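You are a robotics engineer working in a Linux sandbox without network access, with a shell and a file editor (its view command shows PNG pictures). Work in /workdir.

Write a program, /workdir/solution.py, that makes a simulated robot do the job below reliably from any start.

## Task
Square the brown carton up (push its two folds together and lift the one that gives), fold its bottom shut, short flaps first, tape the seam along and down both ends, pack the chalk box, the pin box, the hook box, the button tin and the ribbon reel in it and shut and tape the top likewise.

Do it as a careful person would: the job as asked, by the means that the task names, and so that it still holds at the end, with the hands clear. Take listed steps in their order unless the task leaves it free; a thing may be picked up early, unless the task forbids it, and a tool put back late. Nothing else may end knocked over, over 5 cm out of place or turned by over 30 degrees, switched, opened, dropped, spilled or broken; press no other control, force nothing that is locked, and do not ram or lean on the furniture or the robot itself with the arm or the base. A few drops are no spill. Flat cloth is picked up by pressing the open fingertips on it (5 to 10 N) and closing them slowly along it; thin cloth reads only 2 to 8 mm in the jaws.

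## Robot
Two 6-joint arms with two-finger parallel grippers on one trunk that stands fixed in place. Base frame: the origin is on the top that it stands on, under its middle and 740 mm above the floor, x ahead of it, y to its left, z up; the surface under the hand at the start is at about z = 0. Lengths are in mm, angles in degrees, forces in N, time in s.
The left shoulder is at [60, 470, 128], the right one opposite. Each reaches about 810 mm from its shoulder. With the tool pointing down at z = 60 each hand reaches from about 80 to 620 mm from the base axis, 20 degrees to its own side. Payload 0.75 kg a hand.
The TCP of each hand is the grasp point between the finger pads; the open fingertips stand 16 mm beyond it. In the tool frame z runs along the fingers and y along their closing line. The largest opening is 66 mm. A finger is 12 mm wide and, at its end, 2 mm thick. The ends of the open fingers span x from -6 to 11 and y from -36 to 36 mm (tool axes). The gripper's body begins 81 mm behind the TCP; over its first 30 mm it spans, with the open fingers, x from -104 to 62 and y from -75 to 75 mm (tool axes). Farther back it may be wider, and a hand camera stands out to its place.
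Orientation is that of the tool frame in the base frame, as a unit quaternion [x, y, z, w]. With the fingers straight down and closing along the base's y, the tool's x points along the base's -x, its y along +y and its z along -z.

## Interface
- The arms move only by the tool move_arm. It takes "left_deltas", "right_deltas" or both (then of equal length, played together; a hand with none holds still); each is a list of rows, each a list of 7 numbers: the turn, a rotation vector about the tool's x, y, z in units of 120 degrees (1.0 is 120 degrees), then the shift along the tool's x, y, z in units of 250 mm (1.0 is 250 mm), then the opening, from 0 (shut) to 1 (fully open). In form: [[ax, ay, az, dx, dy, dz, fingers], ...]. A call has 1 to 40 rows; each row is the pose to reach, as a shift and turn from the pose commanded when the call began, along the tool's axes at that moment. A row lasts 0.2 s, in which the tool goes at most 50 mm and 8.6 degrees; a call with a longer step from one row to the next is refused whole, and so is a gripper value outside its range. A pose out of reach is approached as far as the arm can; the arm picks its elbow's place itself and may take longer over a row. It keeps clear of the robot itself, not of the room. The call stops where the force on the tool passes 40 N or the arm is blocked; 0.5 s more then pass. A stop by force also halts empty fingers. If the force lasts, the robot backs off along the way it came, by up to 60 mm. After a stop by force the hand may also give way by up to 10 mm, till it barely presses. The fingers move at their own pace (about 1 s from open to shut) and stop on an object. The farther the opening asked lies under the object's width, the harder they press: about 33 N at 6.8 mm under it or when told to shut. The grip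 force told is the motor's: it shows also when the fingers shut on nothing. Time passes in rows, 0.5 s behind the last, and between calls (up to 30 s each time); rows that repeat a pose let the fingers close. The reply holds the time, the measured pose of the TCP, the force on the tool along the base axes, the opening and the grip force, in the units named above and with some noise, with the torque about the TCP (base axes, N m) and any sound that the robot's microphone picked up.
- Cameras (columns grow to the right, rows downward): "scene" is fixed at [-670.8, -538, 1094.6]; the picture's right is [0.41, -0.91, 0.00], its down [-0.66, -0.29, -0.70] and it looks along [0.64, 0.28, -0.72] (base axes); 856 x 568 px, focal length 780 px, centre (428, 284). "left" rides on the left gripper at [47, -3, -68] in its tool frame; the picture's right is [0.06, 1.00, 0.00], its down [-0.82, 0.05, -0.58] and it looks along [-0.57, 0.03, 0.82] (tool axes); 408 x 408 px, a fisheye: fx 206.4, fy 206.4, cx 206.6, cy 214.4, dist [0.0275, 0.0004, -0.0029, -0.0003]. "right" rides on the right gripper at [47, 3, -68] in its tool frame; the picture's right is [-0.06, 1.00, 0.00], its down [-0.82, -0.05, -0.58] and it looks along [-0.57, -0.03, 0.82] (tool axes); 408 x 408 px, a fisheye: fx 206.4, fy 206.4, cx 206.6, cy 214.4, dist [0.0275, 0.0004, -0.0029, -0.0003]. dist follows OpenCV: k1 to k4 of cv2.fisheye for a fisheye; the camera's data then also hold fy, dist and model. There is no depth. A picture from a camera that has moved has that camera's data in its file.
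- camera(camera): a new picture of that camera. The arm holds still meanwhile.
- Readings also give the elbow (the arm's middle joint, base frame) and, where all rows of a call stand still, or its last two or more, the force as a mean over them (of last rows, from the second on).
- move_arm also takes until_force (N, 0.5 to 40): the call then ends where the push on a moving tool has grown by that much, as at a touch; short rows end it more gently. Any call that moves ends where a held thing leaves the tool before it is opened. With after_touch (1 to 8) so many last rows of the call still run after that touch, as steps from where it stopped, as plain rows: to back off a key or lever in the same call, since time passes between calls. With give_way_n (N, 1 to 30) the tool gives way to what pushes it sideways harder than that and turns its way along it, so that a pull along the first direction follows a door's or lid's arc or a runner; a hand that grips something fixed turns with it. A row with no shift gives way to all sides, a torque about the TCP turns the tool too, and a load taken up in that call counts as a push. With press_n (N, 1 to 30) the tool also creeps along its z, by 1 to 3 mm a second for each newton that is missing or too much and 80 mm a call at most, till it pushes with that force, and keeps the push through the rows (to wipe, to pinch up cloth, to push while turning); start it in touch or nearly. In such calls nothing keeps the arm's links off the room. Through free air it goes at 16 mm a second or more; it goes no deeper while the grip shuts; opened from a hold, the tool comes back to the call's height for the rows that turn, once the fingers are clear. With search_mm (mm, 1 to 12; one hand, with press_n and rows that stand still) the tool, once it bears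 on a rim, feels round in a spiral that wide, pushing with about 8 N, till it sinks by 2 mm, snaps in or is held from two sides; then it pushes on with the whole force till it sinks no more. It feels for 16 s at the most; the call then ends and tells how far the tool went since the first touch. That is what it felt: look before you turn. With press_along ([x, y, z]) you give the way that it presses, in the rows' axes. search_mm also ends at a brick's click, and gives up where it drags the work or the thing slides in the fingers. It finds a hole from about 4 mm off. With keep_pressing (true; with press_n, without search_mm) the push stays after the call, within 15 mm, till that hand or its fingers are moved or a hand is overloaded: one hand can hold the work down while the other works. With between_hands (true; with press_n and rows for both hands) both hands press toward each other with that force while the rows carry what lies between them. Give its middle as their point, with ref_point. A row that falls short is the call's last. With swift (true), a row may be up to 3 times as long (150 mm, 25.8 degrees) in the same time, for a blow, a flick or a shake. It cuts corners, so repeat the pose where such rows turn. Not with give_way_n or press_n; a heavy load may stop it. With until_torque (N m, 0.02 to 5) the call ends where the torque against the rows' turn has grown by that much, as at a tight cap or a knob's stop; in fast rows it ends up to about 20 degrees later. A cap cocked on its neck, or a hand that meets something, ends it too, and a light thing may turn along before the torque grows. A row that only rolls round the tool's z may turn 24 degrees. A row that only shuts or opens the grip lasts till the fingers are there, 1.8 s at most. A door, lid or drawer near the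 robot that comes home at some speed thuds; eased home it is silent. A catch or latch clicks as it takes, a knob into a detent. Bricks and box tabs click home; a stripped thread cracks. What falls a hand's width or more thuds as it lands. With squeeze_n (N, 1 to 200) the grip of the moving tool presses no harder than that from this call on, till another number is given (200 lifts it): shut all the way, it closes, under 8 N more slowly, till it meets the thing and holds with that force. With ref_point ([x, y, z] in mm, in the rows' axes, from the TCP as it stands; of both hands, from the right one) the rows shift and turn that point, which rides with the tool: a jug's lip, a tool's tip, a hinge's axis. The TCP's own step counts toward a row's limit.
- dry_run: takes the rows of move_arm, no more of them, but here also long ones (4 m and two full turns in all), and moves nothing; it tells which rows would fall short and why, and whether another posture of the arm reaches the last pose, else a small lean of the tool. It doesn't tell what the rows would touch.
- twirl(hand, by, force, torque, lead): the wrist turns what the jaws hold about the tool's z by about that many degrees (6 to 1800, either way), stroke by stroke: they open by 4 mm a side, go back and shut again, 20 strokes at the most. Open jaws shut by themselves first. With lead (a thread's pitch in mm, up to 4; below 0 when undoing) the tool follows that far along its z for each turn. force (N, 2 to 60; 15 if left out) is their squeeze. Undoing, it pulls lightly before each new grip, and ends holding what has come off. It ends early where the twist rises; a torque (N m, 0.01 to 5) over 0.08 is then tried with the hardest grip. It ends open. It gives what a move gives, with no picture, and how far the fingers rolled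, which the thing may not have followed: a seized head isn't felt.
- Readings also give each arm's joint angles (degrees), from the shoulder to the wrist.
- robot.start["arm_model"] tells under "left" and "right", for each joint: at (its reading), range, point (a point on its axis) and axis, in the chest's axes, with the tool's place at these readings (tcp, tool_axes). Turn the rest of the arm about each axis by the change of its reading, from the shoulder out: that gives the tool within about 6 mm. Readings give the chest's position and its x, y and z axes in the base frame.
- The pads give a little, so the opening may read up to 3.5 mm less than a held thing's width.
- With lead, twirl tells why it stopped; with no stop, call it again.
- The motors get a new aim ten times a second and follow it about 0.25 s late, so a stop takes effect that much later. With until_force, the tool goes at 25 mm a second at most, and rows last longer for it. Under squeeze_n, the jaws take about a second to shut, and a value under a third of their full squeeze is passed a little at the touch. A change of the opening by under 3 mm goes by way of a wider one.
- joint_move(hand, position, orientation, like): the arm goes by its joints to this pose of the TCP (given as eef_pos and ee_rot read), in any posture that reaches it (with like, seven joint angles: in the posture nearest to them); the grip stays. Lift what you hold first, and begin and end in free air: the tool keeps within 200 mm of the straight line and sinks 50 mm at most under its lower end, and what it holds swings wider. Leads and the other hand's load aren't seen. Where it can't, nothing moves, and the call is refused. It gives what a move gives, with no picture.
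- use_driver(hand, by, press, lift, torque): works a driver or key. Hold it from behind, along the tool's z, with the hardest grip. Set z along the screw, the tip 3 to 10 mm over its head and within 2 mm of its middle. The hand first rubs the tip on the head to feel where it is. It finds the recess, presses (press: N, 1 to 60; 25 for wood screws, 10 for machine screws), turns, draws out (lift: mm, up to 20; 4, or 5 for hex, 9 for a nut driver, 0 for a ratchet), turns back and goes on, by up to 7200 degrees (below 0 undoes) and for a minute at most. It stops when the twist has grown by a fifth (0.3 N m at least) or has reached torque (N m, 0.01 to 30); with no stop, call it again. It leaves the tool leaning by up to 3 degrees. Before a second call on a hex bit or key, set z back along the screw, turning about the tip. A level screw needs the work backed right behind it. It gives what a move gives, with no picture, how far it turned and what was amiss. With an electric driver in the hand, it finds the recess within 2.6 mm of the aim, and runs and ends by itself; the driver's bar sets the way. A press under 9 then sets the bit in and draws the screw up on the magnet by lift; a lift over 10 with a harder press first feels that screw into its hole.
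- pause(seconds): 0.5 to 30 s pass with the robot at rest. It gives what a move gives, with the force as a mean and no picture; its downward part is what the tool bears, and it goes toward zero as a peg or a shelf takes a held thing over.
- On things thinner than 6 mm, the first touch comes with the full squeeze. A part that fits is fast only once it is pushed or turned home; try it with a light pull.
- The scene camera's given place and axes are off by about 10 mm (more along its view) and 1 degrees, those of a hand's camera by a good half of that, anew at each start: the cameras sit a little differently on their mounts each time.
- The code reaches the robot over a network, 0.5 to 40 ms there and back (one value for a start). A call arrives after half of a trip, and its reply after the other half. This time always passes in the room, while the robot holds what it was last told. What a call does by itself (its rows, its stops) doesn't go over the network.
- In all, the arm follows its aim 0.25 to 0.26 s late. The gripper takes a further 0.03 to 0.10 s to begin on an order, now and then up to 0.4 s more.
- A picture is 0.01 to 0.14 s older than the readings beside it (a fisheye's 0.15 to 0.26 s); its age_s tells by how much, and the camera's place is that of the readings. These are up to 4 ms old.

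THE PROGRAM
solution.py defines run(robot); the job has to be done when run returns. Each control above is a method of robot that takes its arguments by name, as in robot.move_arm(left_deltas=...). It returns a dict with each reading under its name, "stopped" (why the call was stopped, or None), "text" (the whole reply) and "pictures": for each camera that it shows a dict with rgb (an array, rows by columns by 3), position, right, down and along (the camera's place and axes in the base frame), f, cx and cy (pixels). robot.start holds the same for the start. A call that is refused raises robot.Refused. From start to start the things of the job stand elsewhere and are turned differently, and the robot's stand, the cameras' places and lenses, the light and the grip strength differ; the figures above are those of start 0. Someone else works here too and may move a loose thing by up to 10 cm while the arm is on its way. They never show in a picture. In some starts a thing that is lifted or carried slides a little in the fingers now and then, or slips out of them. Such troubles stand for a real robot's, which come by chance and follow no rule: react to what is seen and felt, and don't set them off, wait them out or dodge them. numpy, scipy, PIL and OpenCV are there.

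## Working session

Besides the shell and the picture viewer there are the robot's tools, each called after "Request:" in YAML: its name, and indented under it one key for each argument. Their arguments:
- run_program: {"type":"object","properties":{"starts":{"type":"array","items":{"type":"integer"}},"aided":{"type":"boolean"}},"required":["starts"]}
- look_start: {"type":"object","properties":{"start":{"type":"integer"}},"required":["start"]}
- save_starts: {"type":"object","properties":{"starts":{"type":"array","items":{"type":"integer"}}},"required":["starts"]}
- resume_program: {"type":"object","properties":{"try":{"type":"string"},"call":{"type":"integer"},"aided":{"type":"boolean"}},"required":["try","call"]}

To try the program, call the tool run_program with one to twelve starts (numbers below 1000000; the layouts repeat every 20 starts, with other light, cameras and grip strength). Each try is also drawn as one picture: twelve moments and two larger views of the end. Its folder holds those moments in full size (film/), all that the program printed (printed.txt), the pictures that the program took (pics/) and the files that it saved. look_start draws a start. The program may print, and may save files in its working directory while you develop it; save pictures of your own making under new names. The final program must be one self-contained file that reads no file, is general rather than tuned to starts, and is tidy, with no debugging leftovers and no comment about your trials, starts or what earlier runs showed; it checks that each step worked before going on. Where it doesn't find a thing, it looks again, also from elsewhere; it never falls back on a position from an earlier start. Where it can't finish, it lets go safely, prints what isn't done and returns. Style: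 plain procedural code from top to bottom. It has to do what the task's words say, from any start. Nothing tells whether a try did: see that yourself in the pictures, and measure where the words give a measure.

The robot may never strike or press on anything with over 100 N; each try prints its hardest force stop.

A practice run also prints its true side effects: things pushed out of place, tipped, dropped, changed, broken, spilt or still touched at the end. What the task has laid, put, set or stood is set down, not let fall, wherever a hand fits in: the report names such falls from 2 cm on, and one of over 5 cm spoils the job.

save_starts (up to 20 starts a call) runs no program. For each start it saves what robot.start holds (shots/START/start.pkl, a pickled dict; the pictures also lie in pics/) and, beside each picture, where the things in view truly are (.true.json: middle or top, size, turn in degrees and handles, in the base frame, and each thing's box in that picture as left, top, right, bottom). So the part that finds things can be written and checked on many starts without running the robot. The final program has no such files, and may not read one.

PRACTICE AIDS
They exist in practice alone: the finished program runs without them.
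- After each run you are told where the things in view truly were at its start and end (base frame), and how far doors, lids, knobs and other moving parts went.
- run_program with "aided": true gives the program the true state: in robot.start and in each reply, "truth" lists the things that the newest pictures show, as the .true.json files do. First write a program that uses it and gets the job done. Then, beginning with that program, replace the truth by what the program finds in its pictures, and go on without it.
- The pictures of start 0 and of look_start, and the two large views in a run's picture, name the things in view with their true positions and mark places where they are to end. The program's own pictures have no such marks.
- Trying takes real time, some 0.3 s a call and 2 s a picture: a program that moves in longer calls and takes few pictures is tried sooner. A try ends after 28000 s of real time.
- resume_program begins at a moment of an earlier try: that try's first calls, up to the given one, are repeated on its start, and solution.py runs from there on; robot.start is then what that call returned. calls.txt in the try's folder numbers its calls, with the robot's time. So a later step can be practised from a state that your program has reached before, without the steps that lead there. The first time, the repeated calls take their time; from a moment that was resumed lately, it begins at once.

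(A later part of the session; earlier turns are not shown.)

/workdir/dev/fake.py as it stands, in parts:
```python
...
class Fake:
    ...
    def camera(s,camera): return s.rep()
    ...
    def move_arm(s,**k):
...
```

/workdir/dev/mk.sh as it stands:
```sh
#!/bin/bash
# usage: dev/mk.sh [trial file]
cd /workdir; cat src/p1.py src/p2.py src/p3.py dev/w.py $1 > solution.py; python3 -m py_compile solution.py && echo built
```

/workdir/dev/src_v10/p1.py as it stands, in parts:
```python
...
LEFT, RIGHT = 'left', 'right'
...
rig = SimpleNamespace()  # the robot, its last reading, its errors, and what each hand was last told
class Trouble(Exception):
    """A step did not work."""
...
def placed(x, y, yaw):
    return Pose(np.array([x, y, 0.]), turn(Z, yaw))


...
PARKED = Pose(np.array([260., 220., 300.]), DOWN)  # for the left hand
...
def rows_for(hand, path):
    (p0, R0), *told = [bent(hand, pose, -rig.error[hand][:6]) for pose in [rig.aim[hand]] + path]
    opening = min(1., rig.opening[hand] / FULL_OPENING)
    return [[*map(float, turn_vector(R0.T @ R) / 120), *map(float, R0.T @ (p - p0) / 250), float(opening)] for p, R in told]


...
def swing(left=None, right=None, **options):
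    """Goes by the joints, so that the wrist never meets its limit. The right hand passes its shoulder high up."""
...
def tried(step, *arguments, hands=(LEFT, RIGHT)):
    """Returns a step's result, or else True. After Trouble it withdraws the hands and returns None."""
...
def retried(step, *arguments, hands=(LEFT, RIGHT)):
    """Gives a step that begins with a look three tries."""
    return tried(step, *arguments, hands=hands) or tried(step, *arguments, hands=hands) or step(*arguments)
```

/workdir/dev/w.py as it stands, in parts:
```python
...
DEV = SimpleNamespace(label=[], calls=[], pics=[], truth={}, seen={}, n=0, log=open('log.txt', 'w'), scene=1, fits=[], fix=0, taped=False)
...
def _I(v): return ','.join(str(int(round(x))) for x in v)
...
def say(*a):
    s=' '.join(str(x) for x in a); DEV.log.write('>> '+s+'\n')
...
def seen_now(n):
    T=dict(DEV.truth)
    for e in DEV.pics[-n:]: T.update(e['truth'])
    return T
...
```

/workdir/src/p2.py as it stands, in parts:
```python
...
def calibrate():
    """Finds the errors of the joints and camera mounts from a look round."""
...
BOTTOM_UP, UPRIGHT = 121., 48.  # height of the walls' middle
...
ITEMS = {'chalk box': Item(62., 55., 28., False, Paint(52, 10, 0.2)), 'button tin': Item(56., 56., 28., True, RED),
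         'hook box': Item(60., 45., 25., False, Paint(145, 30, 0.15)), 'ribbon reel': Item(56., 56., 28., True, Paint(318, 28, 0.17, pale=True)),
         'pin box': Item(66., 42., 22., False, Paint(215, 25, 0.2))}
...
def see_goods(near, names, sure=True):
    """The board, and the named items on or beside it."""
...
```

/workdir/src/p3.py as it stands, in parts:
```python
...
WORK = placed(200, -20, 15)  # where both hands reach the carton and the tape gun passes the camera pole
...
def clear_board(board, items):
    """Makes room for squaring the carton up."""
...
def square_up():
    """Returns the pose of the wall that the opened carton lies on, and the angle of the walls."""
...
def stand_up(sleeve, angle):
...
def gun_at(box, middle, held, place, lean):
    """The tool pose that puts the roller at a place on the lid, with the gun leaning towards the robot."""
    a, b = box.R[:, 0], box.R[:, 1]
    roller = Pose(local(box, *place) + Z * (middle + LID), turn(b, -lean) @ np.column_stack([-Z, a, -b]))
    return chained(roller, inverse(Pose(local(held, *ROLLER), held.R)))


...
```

```bash
cd /workdir && export OMP_NUM_THREADS=1 && cat > dev/t.py <<'E'

DEV.drop=None
_play=play
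def play(paths,hold=0,may_stop=False,**o):
    if DEV.drop is not None and RIGHT in paths and DEV.armed():
        n=len(paths[RIGHT])
        if DEV.drop<n:
            k=min(DEV.drop,36); DEV.drop=None; path=paths[RIGHT][:k+4]; rows=rows_for(RIGHT,path)
            for r in rows[k:]: r[6]=0.8
            rig.reading=rig.robot.move_arm(right_deltas=rows); rig.aim[RIGHT]=path[-1]; rig.opening[RIGHT]=53; rig.taken.pop(RIGHT,None)
            say('let go at',_I(path[min(k,len(path)-1)].p)); raise Trouble('let go')
        DEV.drop-=n
    return _play(paths,hold,may_stop,**o)
def true_gun():
    rig.robot.camera(camera='scene'); T=seen_now(3); t=T.get('red tape gun'); l=T.get('carton leaflet')
    if not t: say('gun unseen'); return
    P=placed(*t['handles'][0][:2],t['yaw']); s=np.cross(P.R[:,0],np.array(t['centre'])-P.p)[2]
    say('gun',_I(t['handles'][0]),'c',_I(t['centre']),t['yaw'],f'side {s:.0f}','leaflet',l and _I(l['centre']))
def trial():
    calibrate(); rng=np.random.default_rng(int(abs(rig.error[LEFT][3])*1e5))
    clear_board(*see_goods(placed(240,100,0),ITEMS,sure=False)); stand_up(*square_up()); swing(left=PARKED)
    for mode in rng.permutation(3):
        mid=(UPRIGHT,BOTTOM_UP)[rng.integers(2)] if mode==0 else BOTTOM_UP; DEV.drop=None
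        if mode==0:
            DEV.drop=int(rng.integers(10,37)); DEV.armed=lambda: RIGHT in rig.taken and rig.aim[RIGHT].p[2]>270; say('case out',DEV.drop)
            tried(take_gun,WORK,mid,hands=[RIGHT])
        else:
            held=retried(take_gun,WORK,mid,hands=[RIGHT]); swing(right=gun_at(WORK,mid,held,(-175,-115,45),40))
            DEV.drop=int(rng.integers(3,14) if mode==1 else rng.integers(14,40)); DEV.armed=lambda:True; say('case back',DEV.drop)
            tried(stow_gun,WORK,mid,held,hands=[RIGHT])
        DEV.drop=None; true_gun()
        ok=tried(gun_in_place,hands=[RIGHT]) or tried(gun_in_place,hands=[RIGHT]); say('recovered',bool(ok)); true_gun()
        if not ok: return
E
python3 dev/c1.py 7 53 2>&1 | tail -5; dev/mk.sh dev/t.py
```

```text
  File "prog", line 941, in see_taped
  File "prog", line 852, in see
  File "prog", line 935, in fit
  File "prog", line 529, in search
AttributeError: 'NoneType' object has no attribute 'p'
built
```

```bash
cd /workdir && export OMP_NUM_THREADS=1 && grep -n 'see_carton\|see_gun' dev/chk.py dev/c1.py dev/fake.py | cut -c1-240
```

```text
dev/c1.py:49:    for n in 'calibrate see_goods see_sleeve see_carton see_gun open_sleeve overbend push_past_pole stand_on_top fold_short_flaps spread_long_flaps bring_to_work fold_long_flaps hold_long_flaps tape_seam slide_carton place'.spl
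```

```bash
cd /workdir && export OMP_NUM_THREADS=1 && sed -n 1,60p dev/c1.py | cut -c1-200
```

```text
import sys; sys.path.insert(0,'/workdir/dev')
import chk,numpy as np,inspect
from lay import truth,R2
def setup(s,DROOP=38,**over):
    g=chk.load('src/p1.py','src/p2.py','src/p3.py'); g.update(over); f=chk.Fake(); f.force={'left':[0,0,14],'right':[0,0,12]}; g['connect'](f); Pose=g['Pose']; placed=g['placed']; Z=g['Z']
    f.dry_run=lambda **k:{'text':''}
    T=truth(s); W=type('W',(),{})()
    if 'trimmings board' in T: b=T['trimmings board']; W.board=placed(*b['centre'][:2],b['yaw'])
    else:
        yaw=T['chalk box']['yaw']; P=np.array([T[n]['centre'][:2] for n in g['ITEMS']])@R2(yaw); W.board=placed(*(R2(yaw)@((P.max(0)+P.min(0))/2)),yaw)
    W.rel={n:Pose(W.board.R.T@(np.array(T[n]['centre'][:2]+[12])-W.board.p),W.board.R.T@g['turn'](Z,T[n]['yaw'])) for n in g['ITEMS']}
    t=T['brown carton inside']; W.sleeve=placed(*(np.array(t['top'][:2])+R2(t['yaw'])@[0,40]),t['yaw']); W.angle=2
    t=T.get('red tape gun',dict(handles=[[60,-680]],yaw=0)); W.gun=placed(*t['handles'][0][:2],t['yaw'])
    Fit=g['Fit']; g['look']=lambda h:None; g['arm_errors']=lambda v:(g['rig'].error,np.ones(2000,bool))
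    g['fit_board']=lambda *a:Fit(W.board,[],1)
    g['fit_item']=lambda v,n,near,reach:Fit(Pose(W.board.p+W.board.R@W.rel[n].p,W.board.R@W.rel[n].R),[],1) if reach>20 else Fit(near,[],1)
    g['fit_sleeve']=lambda v,near,r,s,angles:Fit(near,[89],1) if angles[0]>50 else Fit(W.sleeve,[2],1)
    g['fit_carton']=lambda v,near,r,s,m,fl,*a:Fit(near,np.r_[0,fl],1); g['fit_gun']=lambda *a:Fit(W.gun,[],1); g['flap_angle']=lambda v,fit,m,k:fit.values[k+1]
    def wrap(name,after=None,before=None):
        fn=g[name]
        def w(*a,**k):
            old=f.label; f.label=name+(':'+a[0] if name in('pick','place') else '')+('^' if getattr(W,'top',0) and 'p' != name[0] else '')
            if before: before(*a)
            r=fn(*a,**k); f.label=old
            if after: after(*a)
            return r
        g[name]=w
    def dragged(hand,spot,side,way,*_):
        if hand=='left': W.board=way[-1]; W.slides=getattr(W,'slides',0)+1
        elif spot[2]>30: W.gun=way[-1]
        else: W.sleeve=way[-1]
    wrap('slide',dragged); wrap('drag',lambda w,f_:setattr(W,'sleeve',g['SQUARING']) if len(w)==2 else 0); wrap('pick',lambda n,*a:W.rel.pop(n))
    k=np.radians(DROOP); ah=np.array([np.cos(k),0,np.sin(k)]); Rg=np.column_stack([ah,[0,-1,0],np.cross(ah,[0,-1,0])])
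    g['fit_grip']=lambda *a:Fit(Pose(Rg@[-50,0,-29],Rg),[],1)
    def th(hand,*a):
        g['set_jaws'](hand,0); g['rig'].taken[hand]=g['rig'].aim[hand]; f.g[hand]=22
        if hand=='right': f.extra.update(right=(chk.GUN-[50,0,0])@Rg.T)
    g['take_hold']=th; wrap('take_gun'); wrap('put_back',lambda *a:f.extra.clear())
    li=g['lies_in']; g['sample']=lambda *a:np.ones(99); g['painted']=g['project']=lambda *a:0; wrap('lies_in')
    wrap('turn_over',lambda *a:setattr(W,'top',1))
    def sq(u,st,force):
        g['move'](right=g['shifted'](g['rig'].aim['right'],-u*32)); return True
    g['lift_fold']=lambda f:g['nudge']('right',Z*40) or True
    g['press_down']=lambda h,f:g['nudge'](h,-Z*5)
    def touch(h,z):
        g['move'](**{h:Pose(g['level'](g['rig'].aim[h].p)+Z*z,g['rig'].aim[h].R)},mm=5); return 0
    g['touch']=touch; ts=g['tape_seam']; g['tape_seam']=lambda *a:ts(*a) or True
    g['squeeze_folds']=sq; f.snap=True
    for n in 'calibrate see_goods see_sleeve see_carton see_gun open_sleeve overbend push_past_pole stand_on_top fold_short_flaps spread_long_flaps bring_to_work fold_long_flaps hold_long_flaps tape_s
    return g,f,W
if __name__=='__main__':
    g,f,W=setup(*map(int,sys.argv[1:]))
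    try: g['run'](f)
    finally: chk.report(f,True); print(f.calls,f.rep()['time_s'],W.slides)
```

```bash
cd /workdir && export OMP_NUM_THREADS=1 && sed -i "s/^    g\['squeeze_folds'\]=sq; f.snap=True/    g['squeeze_folds']=sq; f.snap=True; g['see_taped']=lambda near,m,hands=('left','right'):(g['look_at_carton'](m,hands)(near,0) and near,True)/" dev/c1.py && python3 dev/c1.py 7 53 2>&1 | tail -3 | cut -c1-200; dev/mk.sh dev/t.py
```

```text
tape_seam^ pole 9 l#490[123, -38, 90]; hh 17 l#508[115, -9, 125]
slide_carton^ hh 18 l#550[181, 52, 70]
574 1142.0 4
built
```

Request:
run_program:
  starts: [140,141,142,143,144,145,147,148,156,157,172,174]
  aided: true

```text
start 140: the program ran to its end; ended at 593 s after 304 calls; force stops 0; side effects: pk goods was pushed out of place; picture: runs/076_start140/film.png
truly, at the start (base frame, mm): chalk box middle [176.0, -107.0, 26.0], turned 96.0 degrees; brown carton inside top [117.0, -301.0, 79.0], turned -89.0 degrees; pin box middle [241.0, 87.0, 23.0], turned 104.0 degrees; hook box middle [258.0, -11.0, 25.0], turned 100.0 degrees; button tin middle [143.0, 76.0, 26.0], turned 100.0 degrees; ribbon reel middle [157.0, -15.0, 26.0], turned 90.0 degrees; purple shorts middle [465.0, 284.0, 22.0]; brown carton left top flap middle [236.0, -263.0, 8.0], turned to 0.0 degrees (shut 90.0, open 0.0); brown carton front top flap middle [240.0, -298.0, 2.0], turned to 0.0 degrees (shut 90.0, open 0.0); carton leaflet middle [502.0, -362.0, 133.0], turned -103.0 degrees; brown carton left wall middle [156.0, -265.0, 8.0], turned to 2.0 degrees (shut 90.0, open 0.0); brown carton back top flap middle [244.0, -448.0, 11.0], turned to 0.0 degrees (shut 90.0, open 0.0); brown carton back wall middle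 [160.0, -450.0, 11.0], turned to 178.0 degrees (shut 90.0, open 0.0); brown carton left bottom flap middle [76.0, -267.0, 8.0], turned to 0.0 degrees (shut 90.0, open 0.0); brown carton front bottom flap middle [73.0, -302.0, 2.0], turned to 0.0 degrees (shut 90.0, open 0.0); brown carton back bottom flap middle [76.0, -452.0, 11.0], turned to 0.0 degrees (shut 90.0, open 0.0)
truly, at the end (base frame, mm): brown carton middle [200.0, 64.0, 122.0], turned -164.0 degrees; chalk box middle [168.0, 200.0, 26.0], turned 97.0 degrees; brown carton inside top [221.0, -10.0, 161.0], turned -164.0 degrees; pin box middle [232.0, 395.0, 23.0], turned 104.0 degrees; hook box middle [250.0, 296.0, 25.0], turned 100.0 degrees; button tin middle [143.0, 360.0, 26.0], turned 111.0 degrees; ribbon reel middle [150.0, 292.0, 26.0], turned 90.0 degrees; red tape gun middle [177.0, -615.0, 29.0], turned -124.0 degrees; brown carton front bottom flap middle [200.0, 64.0, 205.0], turned to -0.5 degrees (shut 90.0, open 0.0); brown carton left bottom flap middle [315.0, 17.0, 201.0], turned to -0.0 degrees (shut 90.0, open 0.0); brown carton left wall middle [315.0, 17.0, 122.0], turned to 78.9 degrees (shut 90.0, open 0.0); trimmings board middle [199.0, 300.0, 6.0], turned 100.0 degrees; brown carton front top flap middle [201.0, 63.0, 38.0], turned to 1.2 degrees (shut 90.0, open 0.0); brown carton right bottom flap middle [100.0, -43.0, 201.0], turned to 0.3 degrees (shut 90.0, open 0.0); brown carton back bottom flap middle [214.0, -90.0, 205.0], turned to -1.4 degrees (shut 90.0, open 0.0); brown carton left top flap middle [315.0, 17.0, 42.0], turned to -0.0 degrees (shut 90.0, open 0.0)
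truly, parts that move: brown carton left top flap turns from 90 (shut) to 0 (open) degrees: 0 at the start, 0 to 0 on the way, -0 at the end; brown carton front top flap turns from 90 (shut) to 0 (open) degrees: 0 at the start, 0 to 1.2 on the way, 1.2 at the end; brown carton left wall turns from 90 (shut) to 0 (open) degrees: 2 at the start, 2 to 135 on the way, 78.9 at the end; brown carton back top flap turns from 90 (shut) to 0 (open) degrees: 0 at the start, 0 to 0.5 on the way, 0.1 at the end; brown carton back wall turns from 90 (shut) to 0 (open) degrees: 178 at the start, 45 to 178 on the way, 101.1 at the end; brown carton left bottom flap turns from 90 (shut) to 0 (open) degrees: 0 at the start, 0 to 0 on the way, -0 at the end; brown carton front bottom flap turns from 90 (shut) to 0 (open) degrees: 0 at the start, -0.5 to 0.6 on the way, -0.5 at the end; brown carton back bottom flap turns from 90 (shut) to 0 (open) degrees: 0 at the start, -5.8 to 0 on the way, -1.4 at the end

start 141: the program ran to its end; ended at 915 s after 415 calls; force stops 1, the hardest at 50 N; side effects: pk goods was pushed out of place; picture: runs/076_start141/film.png
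truly, at the start (base frame, mm): brown carton middle [142.0, -233.0, 2.0], turned -78.0 degrees; chalk box middle [370.0, -11.0, 26.0], turned 166.0 degrees; brown carton inside top [103.0, -241.0, 79.0], turned -78.0 degrees; pin box middle [211.0, 118.0, 23.0], turned 173.0 degrees; hook box middle [309.0, 100.0, 25.0], turned 169.0 degrees; button tin middle [187.0, 23.0, 26.0], turned 170.0 degrees; ribbon reel middle [277.0, 4.0, 26.0], turned 160.0 degrees; trimmings board middle [288.0, 53.0, 6.0], turned 170.0 degrees; brown carton back top flap middle [255.0, -363.0, 11.0], turned to 0.0 degrees (shut 90.0, open 0.0); carton leaflet middle [473.0, -330.0, 133.0], turned -87.0 degrees; brown carton back wall middle [173.0, -380.0, 11.0], turned to 178.0 degrees (shut 90.0, open 0.0); brown carton left top flap middle [213.0, -182.0, 8.0], turned to 0.0 degrees (shut 90.0, open 0.0); brown carton front top flap middle [224.0, -216.0, 2.0], turned to 0.0 degrees (shut 90.0, open 0.0); brown carton back bottom flap middle [91.0, -397.0, 11.0], turned to 0.0 degrees (shut 90.0, open 0.0); brown carton left wall middle [135.0, -199.0, 8.0], turned to 2.0 degrees (shut 90.0, open 0.0); brown carton front bottom flap middle [60.0, -251.0, 2.0], turned to 0.0 degrees (shut 90.0, open 0.0)
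truly, at the end (base frame, mm): brown carton middle [199.0, 151.0, 121.0], turned -153.0 degrees; chalk box middle [203.0, 223.0, 26.0], turned 169.0 degrees; brown carton inside top [234.0, 83.0, 161.0], turned -153.0 degrees; ribbon reel middle [110.0, 234.0, 26.0], turned 162.0 degrees; brown carton front bottom flap middle [199.0, 151.0, 205.0], turned to 0.5 degrees (shut 90.0, open 0.0); brown carton left bottom flap middle [321.0, 129.0, 201.0], turned to -0.7 degrees (shut 90.0, open 0.0); brown carton left wall middle [321.0, 129.0, 121.0], turned to 79.1 degrees (shut 90.0, open 0.0); brown carton back bottom flap middle [243.0, 5.0, 205.0], turned to 1.3 degrees (shut 90.0, open 0.0); brown carton right bottom flap middle [122.0, 27.0, 201.0], turned to -0.5 degrees (shut 90.0, open 0.0); brown carton front top flap middle [201.0, 148.0, 38.0], turned to 5.8 degrees (shut 90.0, open 0.0); brown carton back wall middle [244.0, 4.0, 121.0], turned to 100.9 degrees (shut 90.0, open 0.0); brown carton left top flap middle [321.0, 129.0, 41.0], turned to 0.2 degrees (shut 90.0, open 0.0); brown carton right wall middle [122.0, 26.0, 121.0], turned to 79.1 degrees (shut 90.0, open 0.0); trimmings board middle [118.0, 284.0, 6.0], turned 172.0 degrees; red tape gun middle [321.0, -586.0, 49.0], turned 97.0 degrees; brown carton back top flap middle [245.0, 1.0, 38.0], turned to -5.2 degrees (shut 90.0, open 0.0)
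truly, parts that move: brown carton back top flap turns from 90 (shut) to 0 (open) degrees: 0 at the start, -5.6 to 0.4 on the way, -5.2 at the end; brown carton back wall turns from 90 (shut) to 0 (open) degrees: 178 at the start, 45 to 178 on the way, 100.9 at the end; brown carton left top flap turns from 90 (shut) to 0 (open) degrees: 0 at the start, 0 to 0.2 on the way, 0.2 at the end; brown carton front top flap turns from 90 (shut) to 0 (open) degrees: 0 at the start, 0 to 15.1 on the way, 5.8 at the end; brown carton back bottom flap turns from 90 (shut) to 0 (open) degrees: 0 at the start, -4.9 to 12.3 on the way, 1.3 at the end; brown carton left wall turns from 90 (shut) to 0 (open) degrees: 2 at the start, 2 to 135 on the way, 79.1 at the end; brown carton front bottom flap turns from 90 (shut) to 0 (open) degrees: 0 at the start, 0 to 5.3 on the way, 0.5 at the end; brown carton left bottom flap turns from 90 (shut) to 0 (open) degrees: 0 at the start, -4.5 to 0 on the way, -0.7 at the end

start 142: the program ran to its end; ended at 888 s after 387 calls; force stops 0; side effects: pk goods was pushed out of place; picture: runs/076_start142/film.png
truly, at the start (base frame, mm): brown carton middle [123.0, -286.0, 2.0], turned -107.0 degrees; chalk box middle [293.0, 206.0, 26.0], turned -94.0 degrees; brown carton inside top [85.0, -275.0, 79.0], turned -107.0 degrees; pin box middle [195.0, 26.0, 23.0], turned -87.0 degrees; hook box middle [195.0, 126.0, 25.0], turned -91.0 degrees; button tin middle [293.0, 20.0, 26.0], turned -90.0 degrees; ribbon reel middle [295.0, 112.0, 26.0], turned -100.0 degrees; carton leaflet middle [460.0, -323.0, 133.0], turned -90.0 degrees; brown carton left top flap middle [210.0, -276.0, 8.0], turned to 0.0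 degrees (shut 90.0, open 0.0); brown carton front top flap middle [203.0, -311.0, 2.0], turned to 0.0 degrees (shut 90.0, open 0.0); purple shorts middle [464.0, 284.0, 22.0]; brown carton left wall middle [134.0, -253.0, 8.0], turned to 2.0 degrees (shut 90.0, open 0.0); brown carton back top flap middle [159.0, -454.0, 11.0], turned to 0.0 degrees (shut 90.0, open 0.0); brown carton back wall middle [79.0, -430.0, 11.0], turned to 178.0 degrees (shut 90.0, open 0.0); brown carton left bottom flap middle [57.0, -229.0, 8.0], turned to 0.0 degrees (shut 90.0, open 0.0); brown carton front bottom flap middle [43.0, -262.0, 2.0], turned to 0.0 degrees (shut 90.0, open 0.0)
truly, at the end (base frame, mm): brown carton middle [192.0, 52.0, 122.0], turned -172.0 degrees; brown carton inside top [203.0, -24.0, 161.0], turned -172.0 degrees; pin box middle [125.0, 209.0, 23.0], turned -87.0 degrees; button tin middle [223.0, 201.0, 26.0], turned -91.0 degrees; ribbon reel middle [226.0, 293.0, 26.0], turned -101.0 degrees; brown carton front bottom flap middle [192.0, 53.0, 205.0], turned to -1.1 degrees (shut 90.0, open 0.0); brown carton left bottom flap middle [297.0, -9.0, 201.0], turned to 1.2 degrees (shut 90.0, open 0.0); red tape gun middle [351.0, -479.0, 49.0], turned -108.0 degrees; brown carton left wall middle [298.0, -9.0, 122.0], turned to 78.1 degrees (shut 90.0, open 0.0); trimmings board middle [176.0, 296.0, 6.0], turned -91.0 degrees; brown carton front top flap middle [192.0, 51.0, 38.0], turned to 1.2 degrees (shut 90.0, open 0.0); brown carton right bottom flap middle [77.0, -40.0, 201.0], turned to -0.0 degrees (shut 90.0, open 0.0); brown carton back bottom flap middle [183.0, -102.0, 205.0], turned to -1.4 degrees (shut 90.0, open 0.0); brown carton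 left top flap middle [298.0, -9.0, 42.0], turned to 0.0 degrees (shut 90.0, open 0.0); purple shorts middle [464.0, 284.0, 22.0]; brown carton right wall middle [77.0, -41.0, 122.0], turned to 78.1 degrees (shut 90.0, open 0.0)
truly, parts that move: brown carton left top flap turns from 90 (shut) to 0 (open) degrees: 0 at the start, 0 to 0 on the way, 0 at the end; brown carton front top flap turns from 90 (shut) to 0 (open) degrees: 0 at the start, 0 to 1.4 on the way, 1.2 at the end; brown carton left wall turns from 90 (shut) to 0 (open) degrees: 2 at the start, 2 to 135 on the way, 78.1 at the end; brown carton back top flap turns from 90 (shut) to 0 (open) degrees: 0 at the start, 0 to 0.5 on the way, 0.4 at the end; brown carton back wall turns from 90 (shut) to 0 (open) degrees: 178 at the start, 45 to 178 on the way, 101.9 at the end; brown carton left bottom flap turns from 90 (shut) to 0 (open) degrees: 0 at the start, 0 to 1.2 on the way, 1.2 at the end; brown carton front bottom flap turns from 90 (shut) to 0 (open) degrees: 0 at the start, -1.1 to 0.4 on the way, -1.1 at the end; brown carton back bottom flap turns from 90 (shut) to 0 (open) degrees: 0 at the start, -7.2 to 0 on the way, -1.4 at the end

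start 143: the program ran to its end; ended at 584 s after 287 calls; force stops 0; side effects: pk goods was pushed out of place; tape gun is still touched; picture: runs/076_start143/film.png
truly, at the start (base frame, mm): chalk box middle [257.0, 81.0, 26.0], turned -102.0 degrees; brown carton inside top [78.0, -288.0, 79.0], turned -83.0 degrees; pin box middle [133.0, -83.0, 23.0], turned -95.0 degrees; hook box middle [148.0, 16.0, 25.0], turned -99.0 degrees; button tin middle [229.0, -103.0, 26.0], turned -98.0 degrees; ribbon reel middle [245.0, -12.0, 26.0], turned -108.0 degrees; carton leaflet middle [455.0, -359.0, 133.0], turned -93.0 degrees; brown carton back top flap middle [219.0, -422.0, 11.0], turned to 0.0 degrees (shut 90.0, open 0.0); purple shorts middle [465.0, 284.0, 22.0]; brown carton back wall middle [135.0, -432.0, 11.0], turned to 178.0 degrees (shut 90.0, open 0.0); brown carton front top flap middle [201.0, -273.0, 2.0], turned to 0.0 degrees (shut 90.0, open 0.0); brown carton left top flap middle [193.0, -239.0, 8.0], turned to 0.0 degrees (shut 90.0, open 0.0); red tape gun middle [144.0, -651.0, 29.0], turned 13.0 degrees; brown carton left wall middle [113.0, -248.0, 8.0], turned to 2.0 degrees (shut 90.0, open 0.0); brown carton back bottom flap middle [52.0, -442.0, 11.0], turned to 0.0 degrees (shut 90.0, open 0.0); brown carton front bottom flap middle [34.0, -293.0, 2.0], turned to 0.0 degrees (shut 90.0, open 0.0)
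truly, at the end (base frame, mm): brown carton middle [188.0, 54.0, 122.0], turned -165.0 degrees; chalk box middle [237.0, 372.0, 26.0], turned -101.0 degrees; brown carton inside top [207.0, -20.0, 161.0], turned -165.0 degrees; pin box middle [116.0, 206.0, 23.0], turned -94.0 degrees; hook box middle [129.0, 305.0, 25.0], turned -98.0 degrees; button tin middle [213.0, 187.0, 26.0], turned -98.0 degrees; ribbon reel middle [227.0, 278.0, 26.0], turned -108.0 degrees; brown carton front bottom flap middle [188.0, 55.0, 205.0], turned to -0.6 degrees (shut 90.0, open 0.0); brown carton left bottom flap middle [311.0, 7.0, 201.0], turned to 0.0 degrees (shut 90.0, open 0.0); red tape gun middle [176.0, -683.0, 29.0], turned -94.0 degrees; brown carton left wall middle [311.0, 7.0, 122.0], turned to 85.9 degrees (shut 90.0, open 0.0); trimmings board middle [177.0, 287.0, 6.0], turned -98.0 degrees; brown carton front top flap middle [188.0, 53.0, 38.0], turned to 1.3 degrees (shut 90.0, open 0.0); brown carton right bottom flap middle [94.0, -49.0, 201.0], turned to 0.1 degrees (shut 90.0, open 0.0); brown carton back bottom flap middle [217.0, -98.0, 205.0], turned to -1.5 degrees (shut 90.0, open 0.0); brown carton left top flap middle [311.0, 7.0, 42.0], turned to 0.0 degrees (shut 90.0, open 0.0)
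truly, parts that move: brown carton back top flap turns from 90 (shut) to 0 (open) degrees: 0 at the start, 0 to 0.6 on the way, 0.6 at the end; brown carton back wall turns from 90 (shut) to 0 (open) degrees: 178 at the start, 45 to 178 on the way, 94.1 at the end; brown carton front top flap turns from 90 (shut) to 0 (open) degrees: 0 at the start, 0 to 1.3 on the way, 1.3 at the end; brown carton left top flap turns from 90 (shut) to 0 (open) degrees: 0 at the start, 0 to 0 on the way, 0 at the end; brown carton left wall turns from 90 (shut) to 0 (open) degrees: 2 at the start, 2 to 135 on the way, 85.9 at the end; brown carton back bottom flap turns from 90 (shut) to 0 (open) degrees: 0 at the start, -6.1 to 0 on the way, -1.5 at the end; brown carton front bottom flap turns from 90 (shut) to 0 (open) degrees: 0 at the start, -0.6 to 0.6 on the way, -0.6 at the end; brown carton left bottom flap turns from 90 (shut) to 0 (open) degrees: 0 at the start, 0 to 0 on the way, 0 at the end

start 144: the program ran to its end; ended at 845 s after 387 calls; force stops 0; side effects: pk goods was pushed out of place; picture: runs/076_start144/film.png
truly, at the start (base frame, mm): chalk box middle [166.0, 21.0, 26.0], turned 76.0 degrees; brown carton inside top [149.0, -316.0, 79.0], turned -82.0 degrees; pin box middle [294.0, 182.0, 23.0], turned 84.0 degrees; hook box middle [277.0, 83.0, 25.0], turned 80.0 degrees; button tin middle [198.0, 204.0, 26.0], turned 80.0 degrees; ribbon reel middle [181.0, 114.0, 26.0], turned 70.0 degrees; carton leaflet middle [481.0, -365.0, 133.0], turned -86.0 degrees; brown carton back top flap middle [293.0, -446.0, 11.0], turned to 0.0 degrees (shut 90.0, open 0.0); brown carton front top flap middle [271.0, -298.0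, 2.0], turned to 0.0 degrees (shut 90.0, open 0.0); brown carton back wall middle [210.0, -458.0, 11.0], turned to 178.0 degrees (shut 90.0, open 0.0); brown carton left top flap middle [262.0, -264.0, 8.0], turned to 0.0 degrees (shut 90.0, open 0.0); purple shorts middle [465.0, 284.0, 22.0]; brown carton left wall middle [183.0, -275.0, 8.0], turned to 2.0 degrees (shut 90.0, open 0.0); brown carton back bottom flap middle [127.0, -471.0, 11.0], turned to 0.0 degrees (shut 90.0, open 0.0); brown carton front bottom flap middle [105.0, -322.0, 2.0], turned to 0.0 degrees (shut 90.0, open 0.0); brown carton left bottom flap middle [104.0, -287.0, 8.0], turned to 0.0 degrees (shut 90.0, open 0.0)
truly, at the end (base frame, mm): brown carton middle [180.0, 80.0, 122.0], turned -161.0 degrees; chalk box middle [133.0, 201.0, 26.0], turned 78.0 degrees; brown carton inside top [206.0, 8.0, 161.0], turned -161.0 degrees; pin box middle [257.0, 365.0, 23.0], turned 85.0 degrees; hook box middle [242.0, 266.0, 25.0], turned 81.0 degrees; button tin middle [166.0, 378.0, 26.0], turned 88.0 degrees; ribbon reel middle [145.0, 295.0, 26.0], turned 71.0 degrees; brown carton front bottom flap middle [181.0, 80.0, 205.0], turned to 0.7 degrees (shut 90.0, open 0.0); brown carton left bottom flap middle [306.0, 43.0, 201.0], turned to 0.0 degrees (shut 90.0, open 0.0); brown carton left wall middle [306.0, 43.0, 122.0], turned to 85.3 degrees (shut 90.0, open 0.0); red tape gun middle [417.0, -667.0, 50.0], turned 168.0 degrees; brown carton back bottom flap middle [220.0, -69.0, 205.0], turned to -1.4 degrees (shut 90.0, open 0.0); brown carton front top flap middle [181.0, 80.0, 38.0], turned to 1.3 degrees (shut 90.0, open 0.0); trimmings board middle [194.0, 285.0, 6.0], turned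 81.0 degrees; brown carton left top flap middle [306.0, 43.0, 42.0], turned to 0.0 degrees (shut 90.0, open 0.0); brown carton right bottom flap middle [94.0, -30.0, 201.0], turned to 0.1 degrees (shut 90.0, open 0.0)
truly, parts that move: brown carton back top flap turns from 90 (shut) to 0 (open) degrees: 0 at the start, 0 to 0.1 on the way, 0.1 at the end; brown carton front top flap turns from 90 (shut) to 0 (open) degrees: 0 at the start, 0 to 1.4 on the way, 1.3 at the end; brown carton back wall turns from 90 (shut) to 0 (open) degrees: 178 at the start, 45 to 178 on the way, 94.7 at the end; brown carton left top flap turns from 90 (shut) to 0 (open) degrees: 0 at the start, 0 to 0 on the way, 0 at the end; brown carton left wall turns from 90 (shut) to 0 (open) degrees: 2 at the start, 2 to 135 on the way, 85.3 at the end; brown carton back bottom flap turns from 90 (shut) to 0 (open) degrees: 0 at the start, -3.9 to 0 on the way, -1.4 at the end; brown carton front bottom flap turns from 90 (shut) to 0 (open) degrees: 0 at the start, 0 to 0.7 on the way, 0.7 at the end; brown carton left bottom flap turns from 90 (shut) to 0 (open) degrees: 0 at the start, 0 to 0 on the way, 0 at the end

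start 145: the program ran to its end; ended at 662 s after 318 calls; force stops 0; side effects: pk goods was pushed out of place; picture: runs/076_start145/film.png
truly, at the start (base frame, mm): chalk box middle [364.0, -40.0, 26.0], turned 179.0 degrees; brown carton inside top [83.0, -274.0, 79.0], turned -66.0 degrees; pin box middle [180.0, 50.0, 23.0], turned -174.0 degrees; hook box middle [280.0, 54.0, 25.0], turned -178.0 degrees; button tin middle [178.0, -48.0, 26.0], turned -178.0 degrees; ribbon reel middle [270.0, -46.0, 26.0], turned 172.0 degrees; carton leaflet middle [475.0, -335.0, 133.0], turned -94.0 degrees; brown carton back top flap middle [257.0, -361.0, 11.0], turned to 0.0 degrees (shut 90.0, open 0.0); purple shorts middle [465.0, 284.0, 22.0]; brown carton back wall middle [180.0, -395.0, 11.0], turned to 178.0 degrees (shut 90.0, open 0.0); brown carton back bottom flap middle [104.0, -429.0, 11.0], turned to 0.0 degrees (shut 90.0, open 0.0); brown carton front top flap middle [196.0, -224.0, 2.0], turned to 0.0 degrees (shut 90.0, open 0.0); brown carton left top flap middle [178.0, -194.0, 8.0], turned to 0.0 degrees (shut 90.0, open 0.0); red tape gun middle [170.0, -683.0, 29.0], turned -18.0 degrees; brown carton left wall middle [105.0, -226.0, 8.0], turned to 2.0 degrees (shut 90.0, open 0.0); brown carton front bottom flap middle [43.0, -292.0, 2.0], turned to 0.0 degrees (shut 90.0, open 0.0)
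truly, at the end (base frame, mm): brown carton middle [191.0, 57.0, 122.0], turned -165.0 degrees; chalk box middle [219.0, 200.0, 26.0], turned 166.0 degrees; brown carton inside top [211.0, -17.0, 161.0], turned -165.0 degrees; pin box middle [60.0, 328.0, 23.0], turned 173.0 degrees; hook box middle [158.0, 310.0, 25.0], turned 169.0 degrees; button tin middle [37.0, 233.0, 26.0], turned 169.0 degrees; ribbon reel middle [151.0, 257.0, 26.0], turned 160.0 degrees; brown carton front bottom flap middle [191.0, 57.0, 205.0], turned to -0.1 degrees (shut 90.0, open 0.0); brown carton left bottom flap middle [314.0, 10.0, 201.0], turned to -0.0 degrees (shut 90.0, open 0.0); brown carton left wall middle [314.0, 10.0, 122.0], turned to 85.9 degrees (shut 90.0, open 0.0); brown carton front top flap middle [192.0, 56.0, 38.0], turned to 1.3 degrees (shut 90.0, open 0.0); trimmings board middle [137.0, 264.0, 6.0], turned 170.0 degrees; brown carton right bottom flap middle [98.0, -47.0, 201.0], turned to 0.2 degrees (shut 90.0, open 0.0); brown carton back bottom flap middle [221.0, -95.0, 205.0], turned to -1.5 degrees (shut 90.0, open 0.0); brown carton left top flap middle [314.0, 10.0, 42.0], turned to 0.0 degrees (shut 90.0, open 0.0); purple shorts middle [465.0, 284.0, 22.0]
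truly, parts that move: brown carton back top flap turns from 90 (shut) to 0 (open) degrees: 0 at the start, 0 to 0.2 on the way, 0.2 at the end; brown carton back wall turns from 90 (shut) to 0 (open) degrees: 178 at the start, 45 to 178 on the way, 94.1 at the end; brown carton back bottom flap turns from 90 (shut) to 0 (open) degrees: 0 at the start, -4.7 to 0 on the way, -1.5 at the end; brown carton front top flap turns from 90 (shut) to 0 (open) degrees: 0 at the start, 0 to 1.4 on the way, 1.3 at the end; brown carton left top flap turns from 90 (shut) to 0 (open) degrees: 0 at the start, 0 to 0 on the way, 0 at the end; brown carton left wall turns from 90 (shut) to 0 (open) degrees: 2 at the start, 2 to 135 on the way, 85.9 at the end; brown carton front bottom flap turns from 90 (shut) to 0 (open) degrees: 0 at the start, -0.1 to 0.6 on the way, -0.1 at the end; brown carton left bottom flap turns from 90 (shut) to 0 (open) degrees: 0 at the start, 0 to 0 on the way, -0 at the end

start 147: the program ran to its end; ended at 559 s after 251 calls; force stops 0; side effects: pk goods was pushed out of place; picture: runs/076_start147/film.png
truly, at the start (base frame, mm): chalk box middle [256.0, 164.0, 26.0], turned -105.0 degrees; brown carton inside top [31.0, -212.0, 79.0], turned -111.0 degrees; pin box middle [125.0, 6.0, 23.0], turned -98.0 degrees; hook box middle [144.0, 104.0, 25.0], turned -102.0 degrees; button tin middle [220.0, -18.0, 26.0], turned -101.0 degrees; ribbon reel middle [240.0, 72.0, 26.0], turned -111.0 degrees; carton leaflet middle [402.0, -312.0, 133.0], turned -85.0 degrees; purple shorts middle [414.0, 334.0, 22.0]; brown carton back top flap middle [94.0, -395.0, 11.0], turned to 0.0 degrees (shut 90.0, open 0.0);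 brown carton front top flap middle [147.0, -255.0, 2.0], turned to 0.0 degrees (shut 90.0, open 0.0); brown carton left top flap middle [156.0, -221.0, 8.0], turned to 0.0 degrees (shut 90.0, open 0.0); brown carton back wall middle [16.0, -366.0, 11.0], turned to 178.0 degrees (shut 90.0, open 0.0); brown carton left wall middle [81.0, -193.0, 8.0], turned to 2.0 degrees (shut 90.0, open 0.0); red tape gun middle [93.0, -637.0, 29.0], turned 3.0 degrees; brown carton back bottom flap middle [-63.0, -336.0, 11.0], turned to 0.0 degrees (shut 90.0, open 0.0); brown carton front bottom flap middle [-10.0, -196.0, 2.0], turned to 0.0 degrees (shut 90.0, open 0.0)
truly, at the end (base frame, mm): brown carton middle [188.0, 66.0, 122.0], turned -164.0 degrees; chalk box middle [224.0, 380.0, 26.0], turned -106.0 degrees; brown carton inside top [209.0, -8.0, 161.0], turned -164.0 degrees; pin box middle [90.0, 226.0, 23.0], turned -99.0 degrees; hook box middle [111.0, 322.0, 25.0], turned -103.0 degrees; button tin middle [184.0, 198.0, 26.0], turned -102.0 degrees; ribbon reel middle [206.0, 287.0, 26.0], turned -112.0 degrees; brown carton front bottom flap middle [188.0, 65.0, 205.0], turned to 0.5 degrees (shut 90.0, open 0.0); brown carton left bottom flap middle [311.0, 21.0, 201.0], turned to 0.0 degrees (shut 90.0, open 0.0); brown carton left wall middle [311.0, 21.0, 122.0], turned to 85.7 degrees (shut 90.0, open 0.0); brown carton front top flap middle [188.0, 65.0, 38.0], turned to 1.3 degrees (shut 90.0, open 0.0); trimmings board middle [157.0, 300.0, 6.0], turned -102.0 degrees; brown carton right bottom flap middle [96.0, -40.0, 201.0], turned to 0.1 degrees (shut 90.0, open 0.0); brown carton back bottom flap middle [219.0, -86.0, 205.0], turned to -1.3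 degrees (shut 90.0, open 0.0); brown carton left top flap middle [311.0, 21.0, 42.0], turned to -0.0 degrees (shut 90.0, open 0.0); purple shorts middle [414.0, 334.0, 22.0]
truly, parts that move: brown carton back top flap turns from 90 (shut) to 0 (open) degrees: 0 at the start, -0.9 to 0.5 on the way, -0.6 at the end; brown carton front top flap turns from 90 (shut) to 0 (open) degrees: 0 at the start, 0 to 1.4 on the way, 1.3 at the end; brown carton left top flap turns from 90 (shut) to 0 (open) degrees: 0 at the start, 0 to 0 on the way, -0 at the end; brown carton back wall turns from 90 (shut) to 0 (open) degrees: 178 at the start, 45 to 178 on the way, 94.3 at the end; brown carton left wall turns from 90 (shut) to 0 (open) degrees: 2 at the start, 2 to 135 on the way, 85.7 at the end; brown carton back bottom flap turns from 90 (shut) to 0 (open) degrees: 0 at the start, -4.2 to 0 on the way, -1.3 at the end; brown carton front bottom flap turns from 90 (shut) to 0 (open) degrees: 0 at the start, 0 to 0.6 on the way, 0.5 at the end; brown carton left bottom flap turns from 90 (shut) to 0 (open) degrees: 0 at the start, 0 to 0 on the way, 0 at the end

start 148: the program ran to its end; ended at 461 s after 238 calls; force stops 2, the hardest at 51 N; side effects: pk goods was pushed out of place; picture: runs/076_start148/film.png
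truly, at the start (base frame, mm): chalk box middle [219.0, 229.0, 26.0], turned -90.0 degrees; brown carton inside top [83.0, -236.0, 79.0], turned -78.0 degrees; pin box middle [134.0, 42.0, 23.0], turned -83.0 degrees; hook box middle [127.0, 142.0, 25.0], turned -87.0 degrees; button tin middle [232.0, 43.0, 26.0], turned -86.0 degrees; ribbon reel middle [228.0, 135.0, 26.0], turned -96.0 degrees; carton leaflet middle [477.0, -279.0, 133.0], turned -109.0 degrees; trimmings board middle [178.0, 134.0, 6.0], turned -86.0 degrees; brown carton back top flap middle [234.0, -358.0, 11.0], turned to 0.0 degrees (shut 90.0, open 0.0); brown carton left top flap middle [193.0, -177.0, 8.0], turned to 0.0 degrees (shut 90.0, open 0.0); brown carton front top flap middle [204.0, -211.0, 2.0], turned to 0.0 degrees (shut 90.0, open 0.0); green t-shirt middle [633.0, 54.0, 29.0]; brown carton back wall middle [152.0, -375.0, 11.0], turned to 178.0 degrees (shut 90.0, open 0.0); purple shorts middle [464.0, 334.0, 22.0]; brown carton left wall middle [115.0, -194.0, 8.0], turned to 2.0 degrees (shut 90.0, open 0.0); thread stand base middle [525.0, -295.0, 638.0], turned -90.0 degrees
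truly, at the end (base frame, mm): brown carton middle [212.0, 165.0, 122.0], turned -176.0 degrees; chalk box middle [196.0, 394.0, 26.0], turned -89.0 degrees; brown carton inside top [217.0, 88.0, 161.0], turned -176.0 degrees; pin box middle [111.0, 209.0, 23.0], turned -82.0 degrees; hook box middle [104.0, 308.0, 25.0], turned -86.0 degrees; button tin middle [209.0, 209.0, 26.0], turned -86.0 degrees; ribbon reel middle [204.0, 301.0, 26.0], turned -96.0 degrees; brown carton front bottom flap middle [212.0, 165.0, 205.0], turned to -0.3 degrees (shut 90.0, open 0.0); brown carton left bottom flap middle [331.0, 96.0, 201.0], turned to -1.1 degrees (shut 90.0, open 0.0); brown carton right bottom flap middle [107.0, 81.0, 201.0], turned to -0.3 degrees (shut 90.0, open 0.0); brown carton back bottom flap middle [226.0, 13.0, 205.0], turned to 1.4 degrees (shut 90.0, open 0.0); brown carton left wall middle [330.0, 96.0, 121.0], turned to 91.5 degrees (shut 90.0, open 0.0); carton leaflet middle [477.0, -279.0, 133.0], turned -109.0 degrees; brown carton back wall middle [226.0, 12.0, 121.0], turned to 88.5 degrees (shut 90.0, open 0.0); brown carton right wall middle [107.0, 81.0, 121.0], turned to 91.5 degrees (shut 90.0, open 0.0); brown carton front top flap middle [212.0, 165.0, 38.0], turned to 0.5 degrees (shut 90.0, open 0.0)
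truly, parts that move: brown carton back top flap turns from 90 (shut) to 0 (open) degrees: 0 at the start, -7.7 to 0.5 on the way, -4.6 at the end; brown carton left top flap turns from 90 (shut) to 0 (open) degrees: 0 at the start, -1.2 to 0 on the way, -1.2 at the end; brown carton front top flap turns from 90 (shut) to 0 (open) degrees: 0 at the start, 0 to 1.3 on the way, 0.5 at the end; brown carton back wall turns from 90 (shut) to 0 (open) degrees: 178 at the start, 45 to 178 on the way, 88.5 at the end; brown carton left wall turns from 90 (shut) to 0 (open) degrees: 2 at the start, 2 to 135 on the way, 91.5 at the end; brown carton left bottom flap turns from 90 (shut) to 0 (open) degrees: 0 at the start, -1.6 to 0 on the way, -1.1 at the end; brown carton front bottom flap turns from 90 (shut) to 0 (open) degrees: 0 at the start, -0.3 to 0.3 on the way, -0.3 at the end; brown carton back bottom flap turns from 90 (shut) to 0 (open) degrees: 0 at the start, -6.7 to 8.5 on the way, 1.4 at the end

start 156: the program ran to its end; ended at 827 s after 360 calls; force stops 0; side effects: pk goods was pushed out of place; picture: runs/076_start156/film.png
truly, at the start (base frame, mm): chalk box middle [324.0, 156.0, 26.0], turned -86.0 degrees; brown carton inside top [224.0, -319.0, 79.0], turned -138.0 degrees; pin box middle [250.0, -36.0, 23.0], turned -79.0 degrees; hook box middle [237.0, 63.0, 25.0], turned -83.0 degrees; button tin middle [348.0, -29.0, 26.0], turned -82.0 degrees; ribbon reel middle [338.0, 63.0, 26.0], turned -92.0 degrees; brown carton left top flap middle [330.0, -384.0, 8.0], turned to 0.0 degrees (shut 90.0, open 0.0); brown carton left wall middle [277.0, -325.0, 8.0], turned to 2.0 degrees (shut 90.0, open 0.0);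 brown carton front top flap middle [307.0, -411.0, 2.0], turned to 0.0 degrees (shut 90.0, open 0.0); carton leaflet middle [506.0, -325.0, 133.0], turned -89.0 degrees; brown carton left bottom flap middle [223.0, -266.0, 8.0], turned to 0.0 degrees (shut 90.0, open 0.0); brown carton front bottom flap middle [195.0, -286.0, 2.0], turned to 0.0 degrees (shut 90.0, open 0.0); purple shorts middle [465.0, 284.0, 22.0]; brown carton back top flap middle [195.0, -511.0, 11.0], turned to 0.0 degrees (shut 90.0, open 0.0); brown carton back wall middle [139.0, -449.0, 11.0], turned to 178.0 degrees (shut 90.0, open 0.0); brown carton back bottom flap middle [83.0, -386.0, 11.0], turned to 0.0 degrees (shut 90.0, open 0.0)
truly, at the end (base frame, mm): brown carton middle [200.0, 60.0, 122.0], turned -164.0 degrees; brown carton inside top [221.0, -13.0, 161.0], turned -164.0 degrees; pin box middle [133.0, 213.0, 23.0], turned -82.0 degrees; button tin middle [231.0, 214.0, 26.0], turned -86.0 degrees; ribbon reel middle [226.0, 306.0, 26.0], turned -96.0 degrees; brown carton front bottom flap middle [200.0, 61.0, 205.0], turned to -0.4 degrees (shut 90.0, open 0.0); brown carton left bottom flap middle [314.0, 14.0, 201.0], turned to 0.0 degrees (shut 90.0, open 0.0); brown carton left wall middle [314.0, 14.0, 122.0], turned to 78.6 degrees (shut 90.0, open 0.0); brown carton front top flap middle [200.0, 60.0, 38.0], turned to 1.3 degrees (shut 90.0, open 0.0); trimmings board middle [175.0, 305.0, 6.0], turned -86.0 degrees; brown carton right bottom flap middle [99.0, -46.0, 201.0], turned to 0.0 degrees (shut 90.0, open 0.0); brown carton back bottom flap middle [214.0, -94.0, 205.0], turned to -1.5 degrees (shut 90.0, open 0.0); brown carton left top flap middle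 [314.0, 14.0, 42.0], turned to 0.0 degrees (shut 90.0, open 0.0); purple shorts middle [465.0, 284.0, 22.0]; brown carton right wall middle [99.0, -47.0, 122.0], turned to 78.6 degrees (shut 90.0, open 0.0); brown carton back wall middle [213.0, -93.0, 122.0], turned to 101.4 degrees (shut 90.0, open 0.0)
truly, parts that move: brown carton left top flap turns from 90 (shut) to 0 (open) degrees: 0 at the start, 0 to 0 on the way, 0 at the end; brown carton left wall turns from 90 (shut) to 0 (open) degrees: 2 at the start, 2 to 135 on the way, 78.6 at the end; brown carton front top flap turns from 90 (shut) to 0 (open) degrees: 0 at the start, 0 to 1.3 on the way, 1.3 at the end; brown carton left bottom flap turns from 90 (shut) to 0 (open) degrees: 0 at the start, 0 to 0 on the way, 0 at the end; brown carton front bottom flap turns from 90 (shut) to 0 (open) degrees: 0 at the start, -0.4 to 0.7 on the way, -0.4 at the end; brown carton back top flap turns from 90 (shut) to 0 (open) degrees: 0 at the start, 0 to 0.6 on the way, 0.6 at the end; brown carton back wall turns from 90 (shut) to 0 (open) degrees: 178 at the start, 45 to 178 on the way, 101.4 at the end; brown carton back bottom flap turns from 90 (shut) to 0 (open) degrees: 0 at the start, -5 to 0 on the way, -1.5 at the end

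start 157: the program ran to its end; ended at 680 s after 328 calls; force stops 1, the hardest at 43 N; side effects: pk goods was pushed out of place; picture: runs/076_start157/film.png
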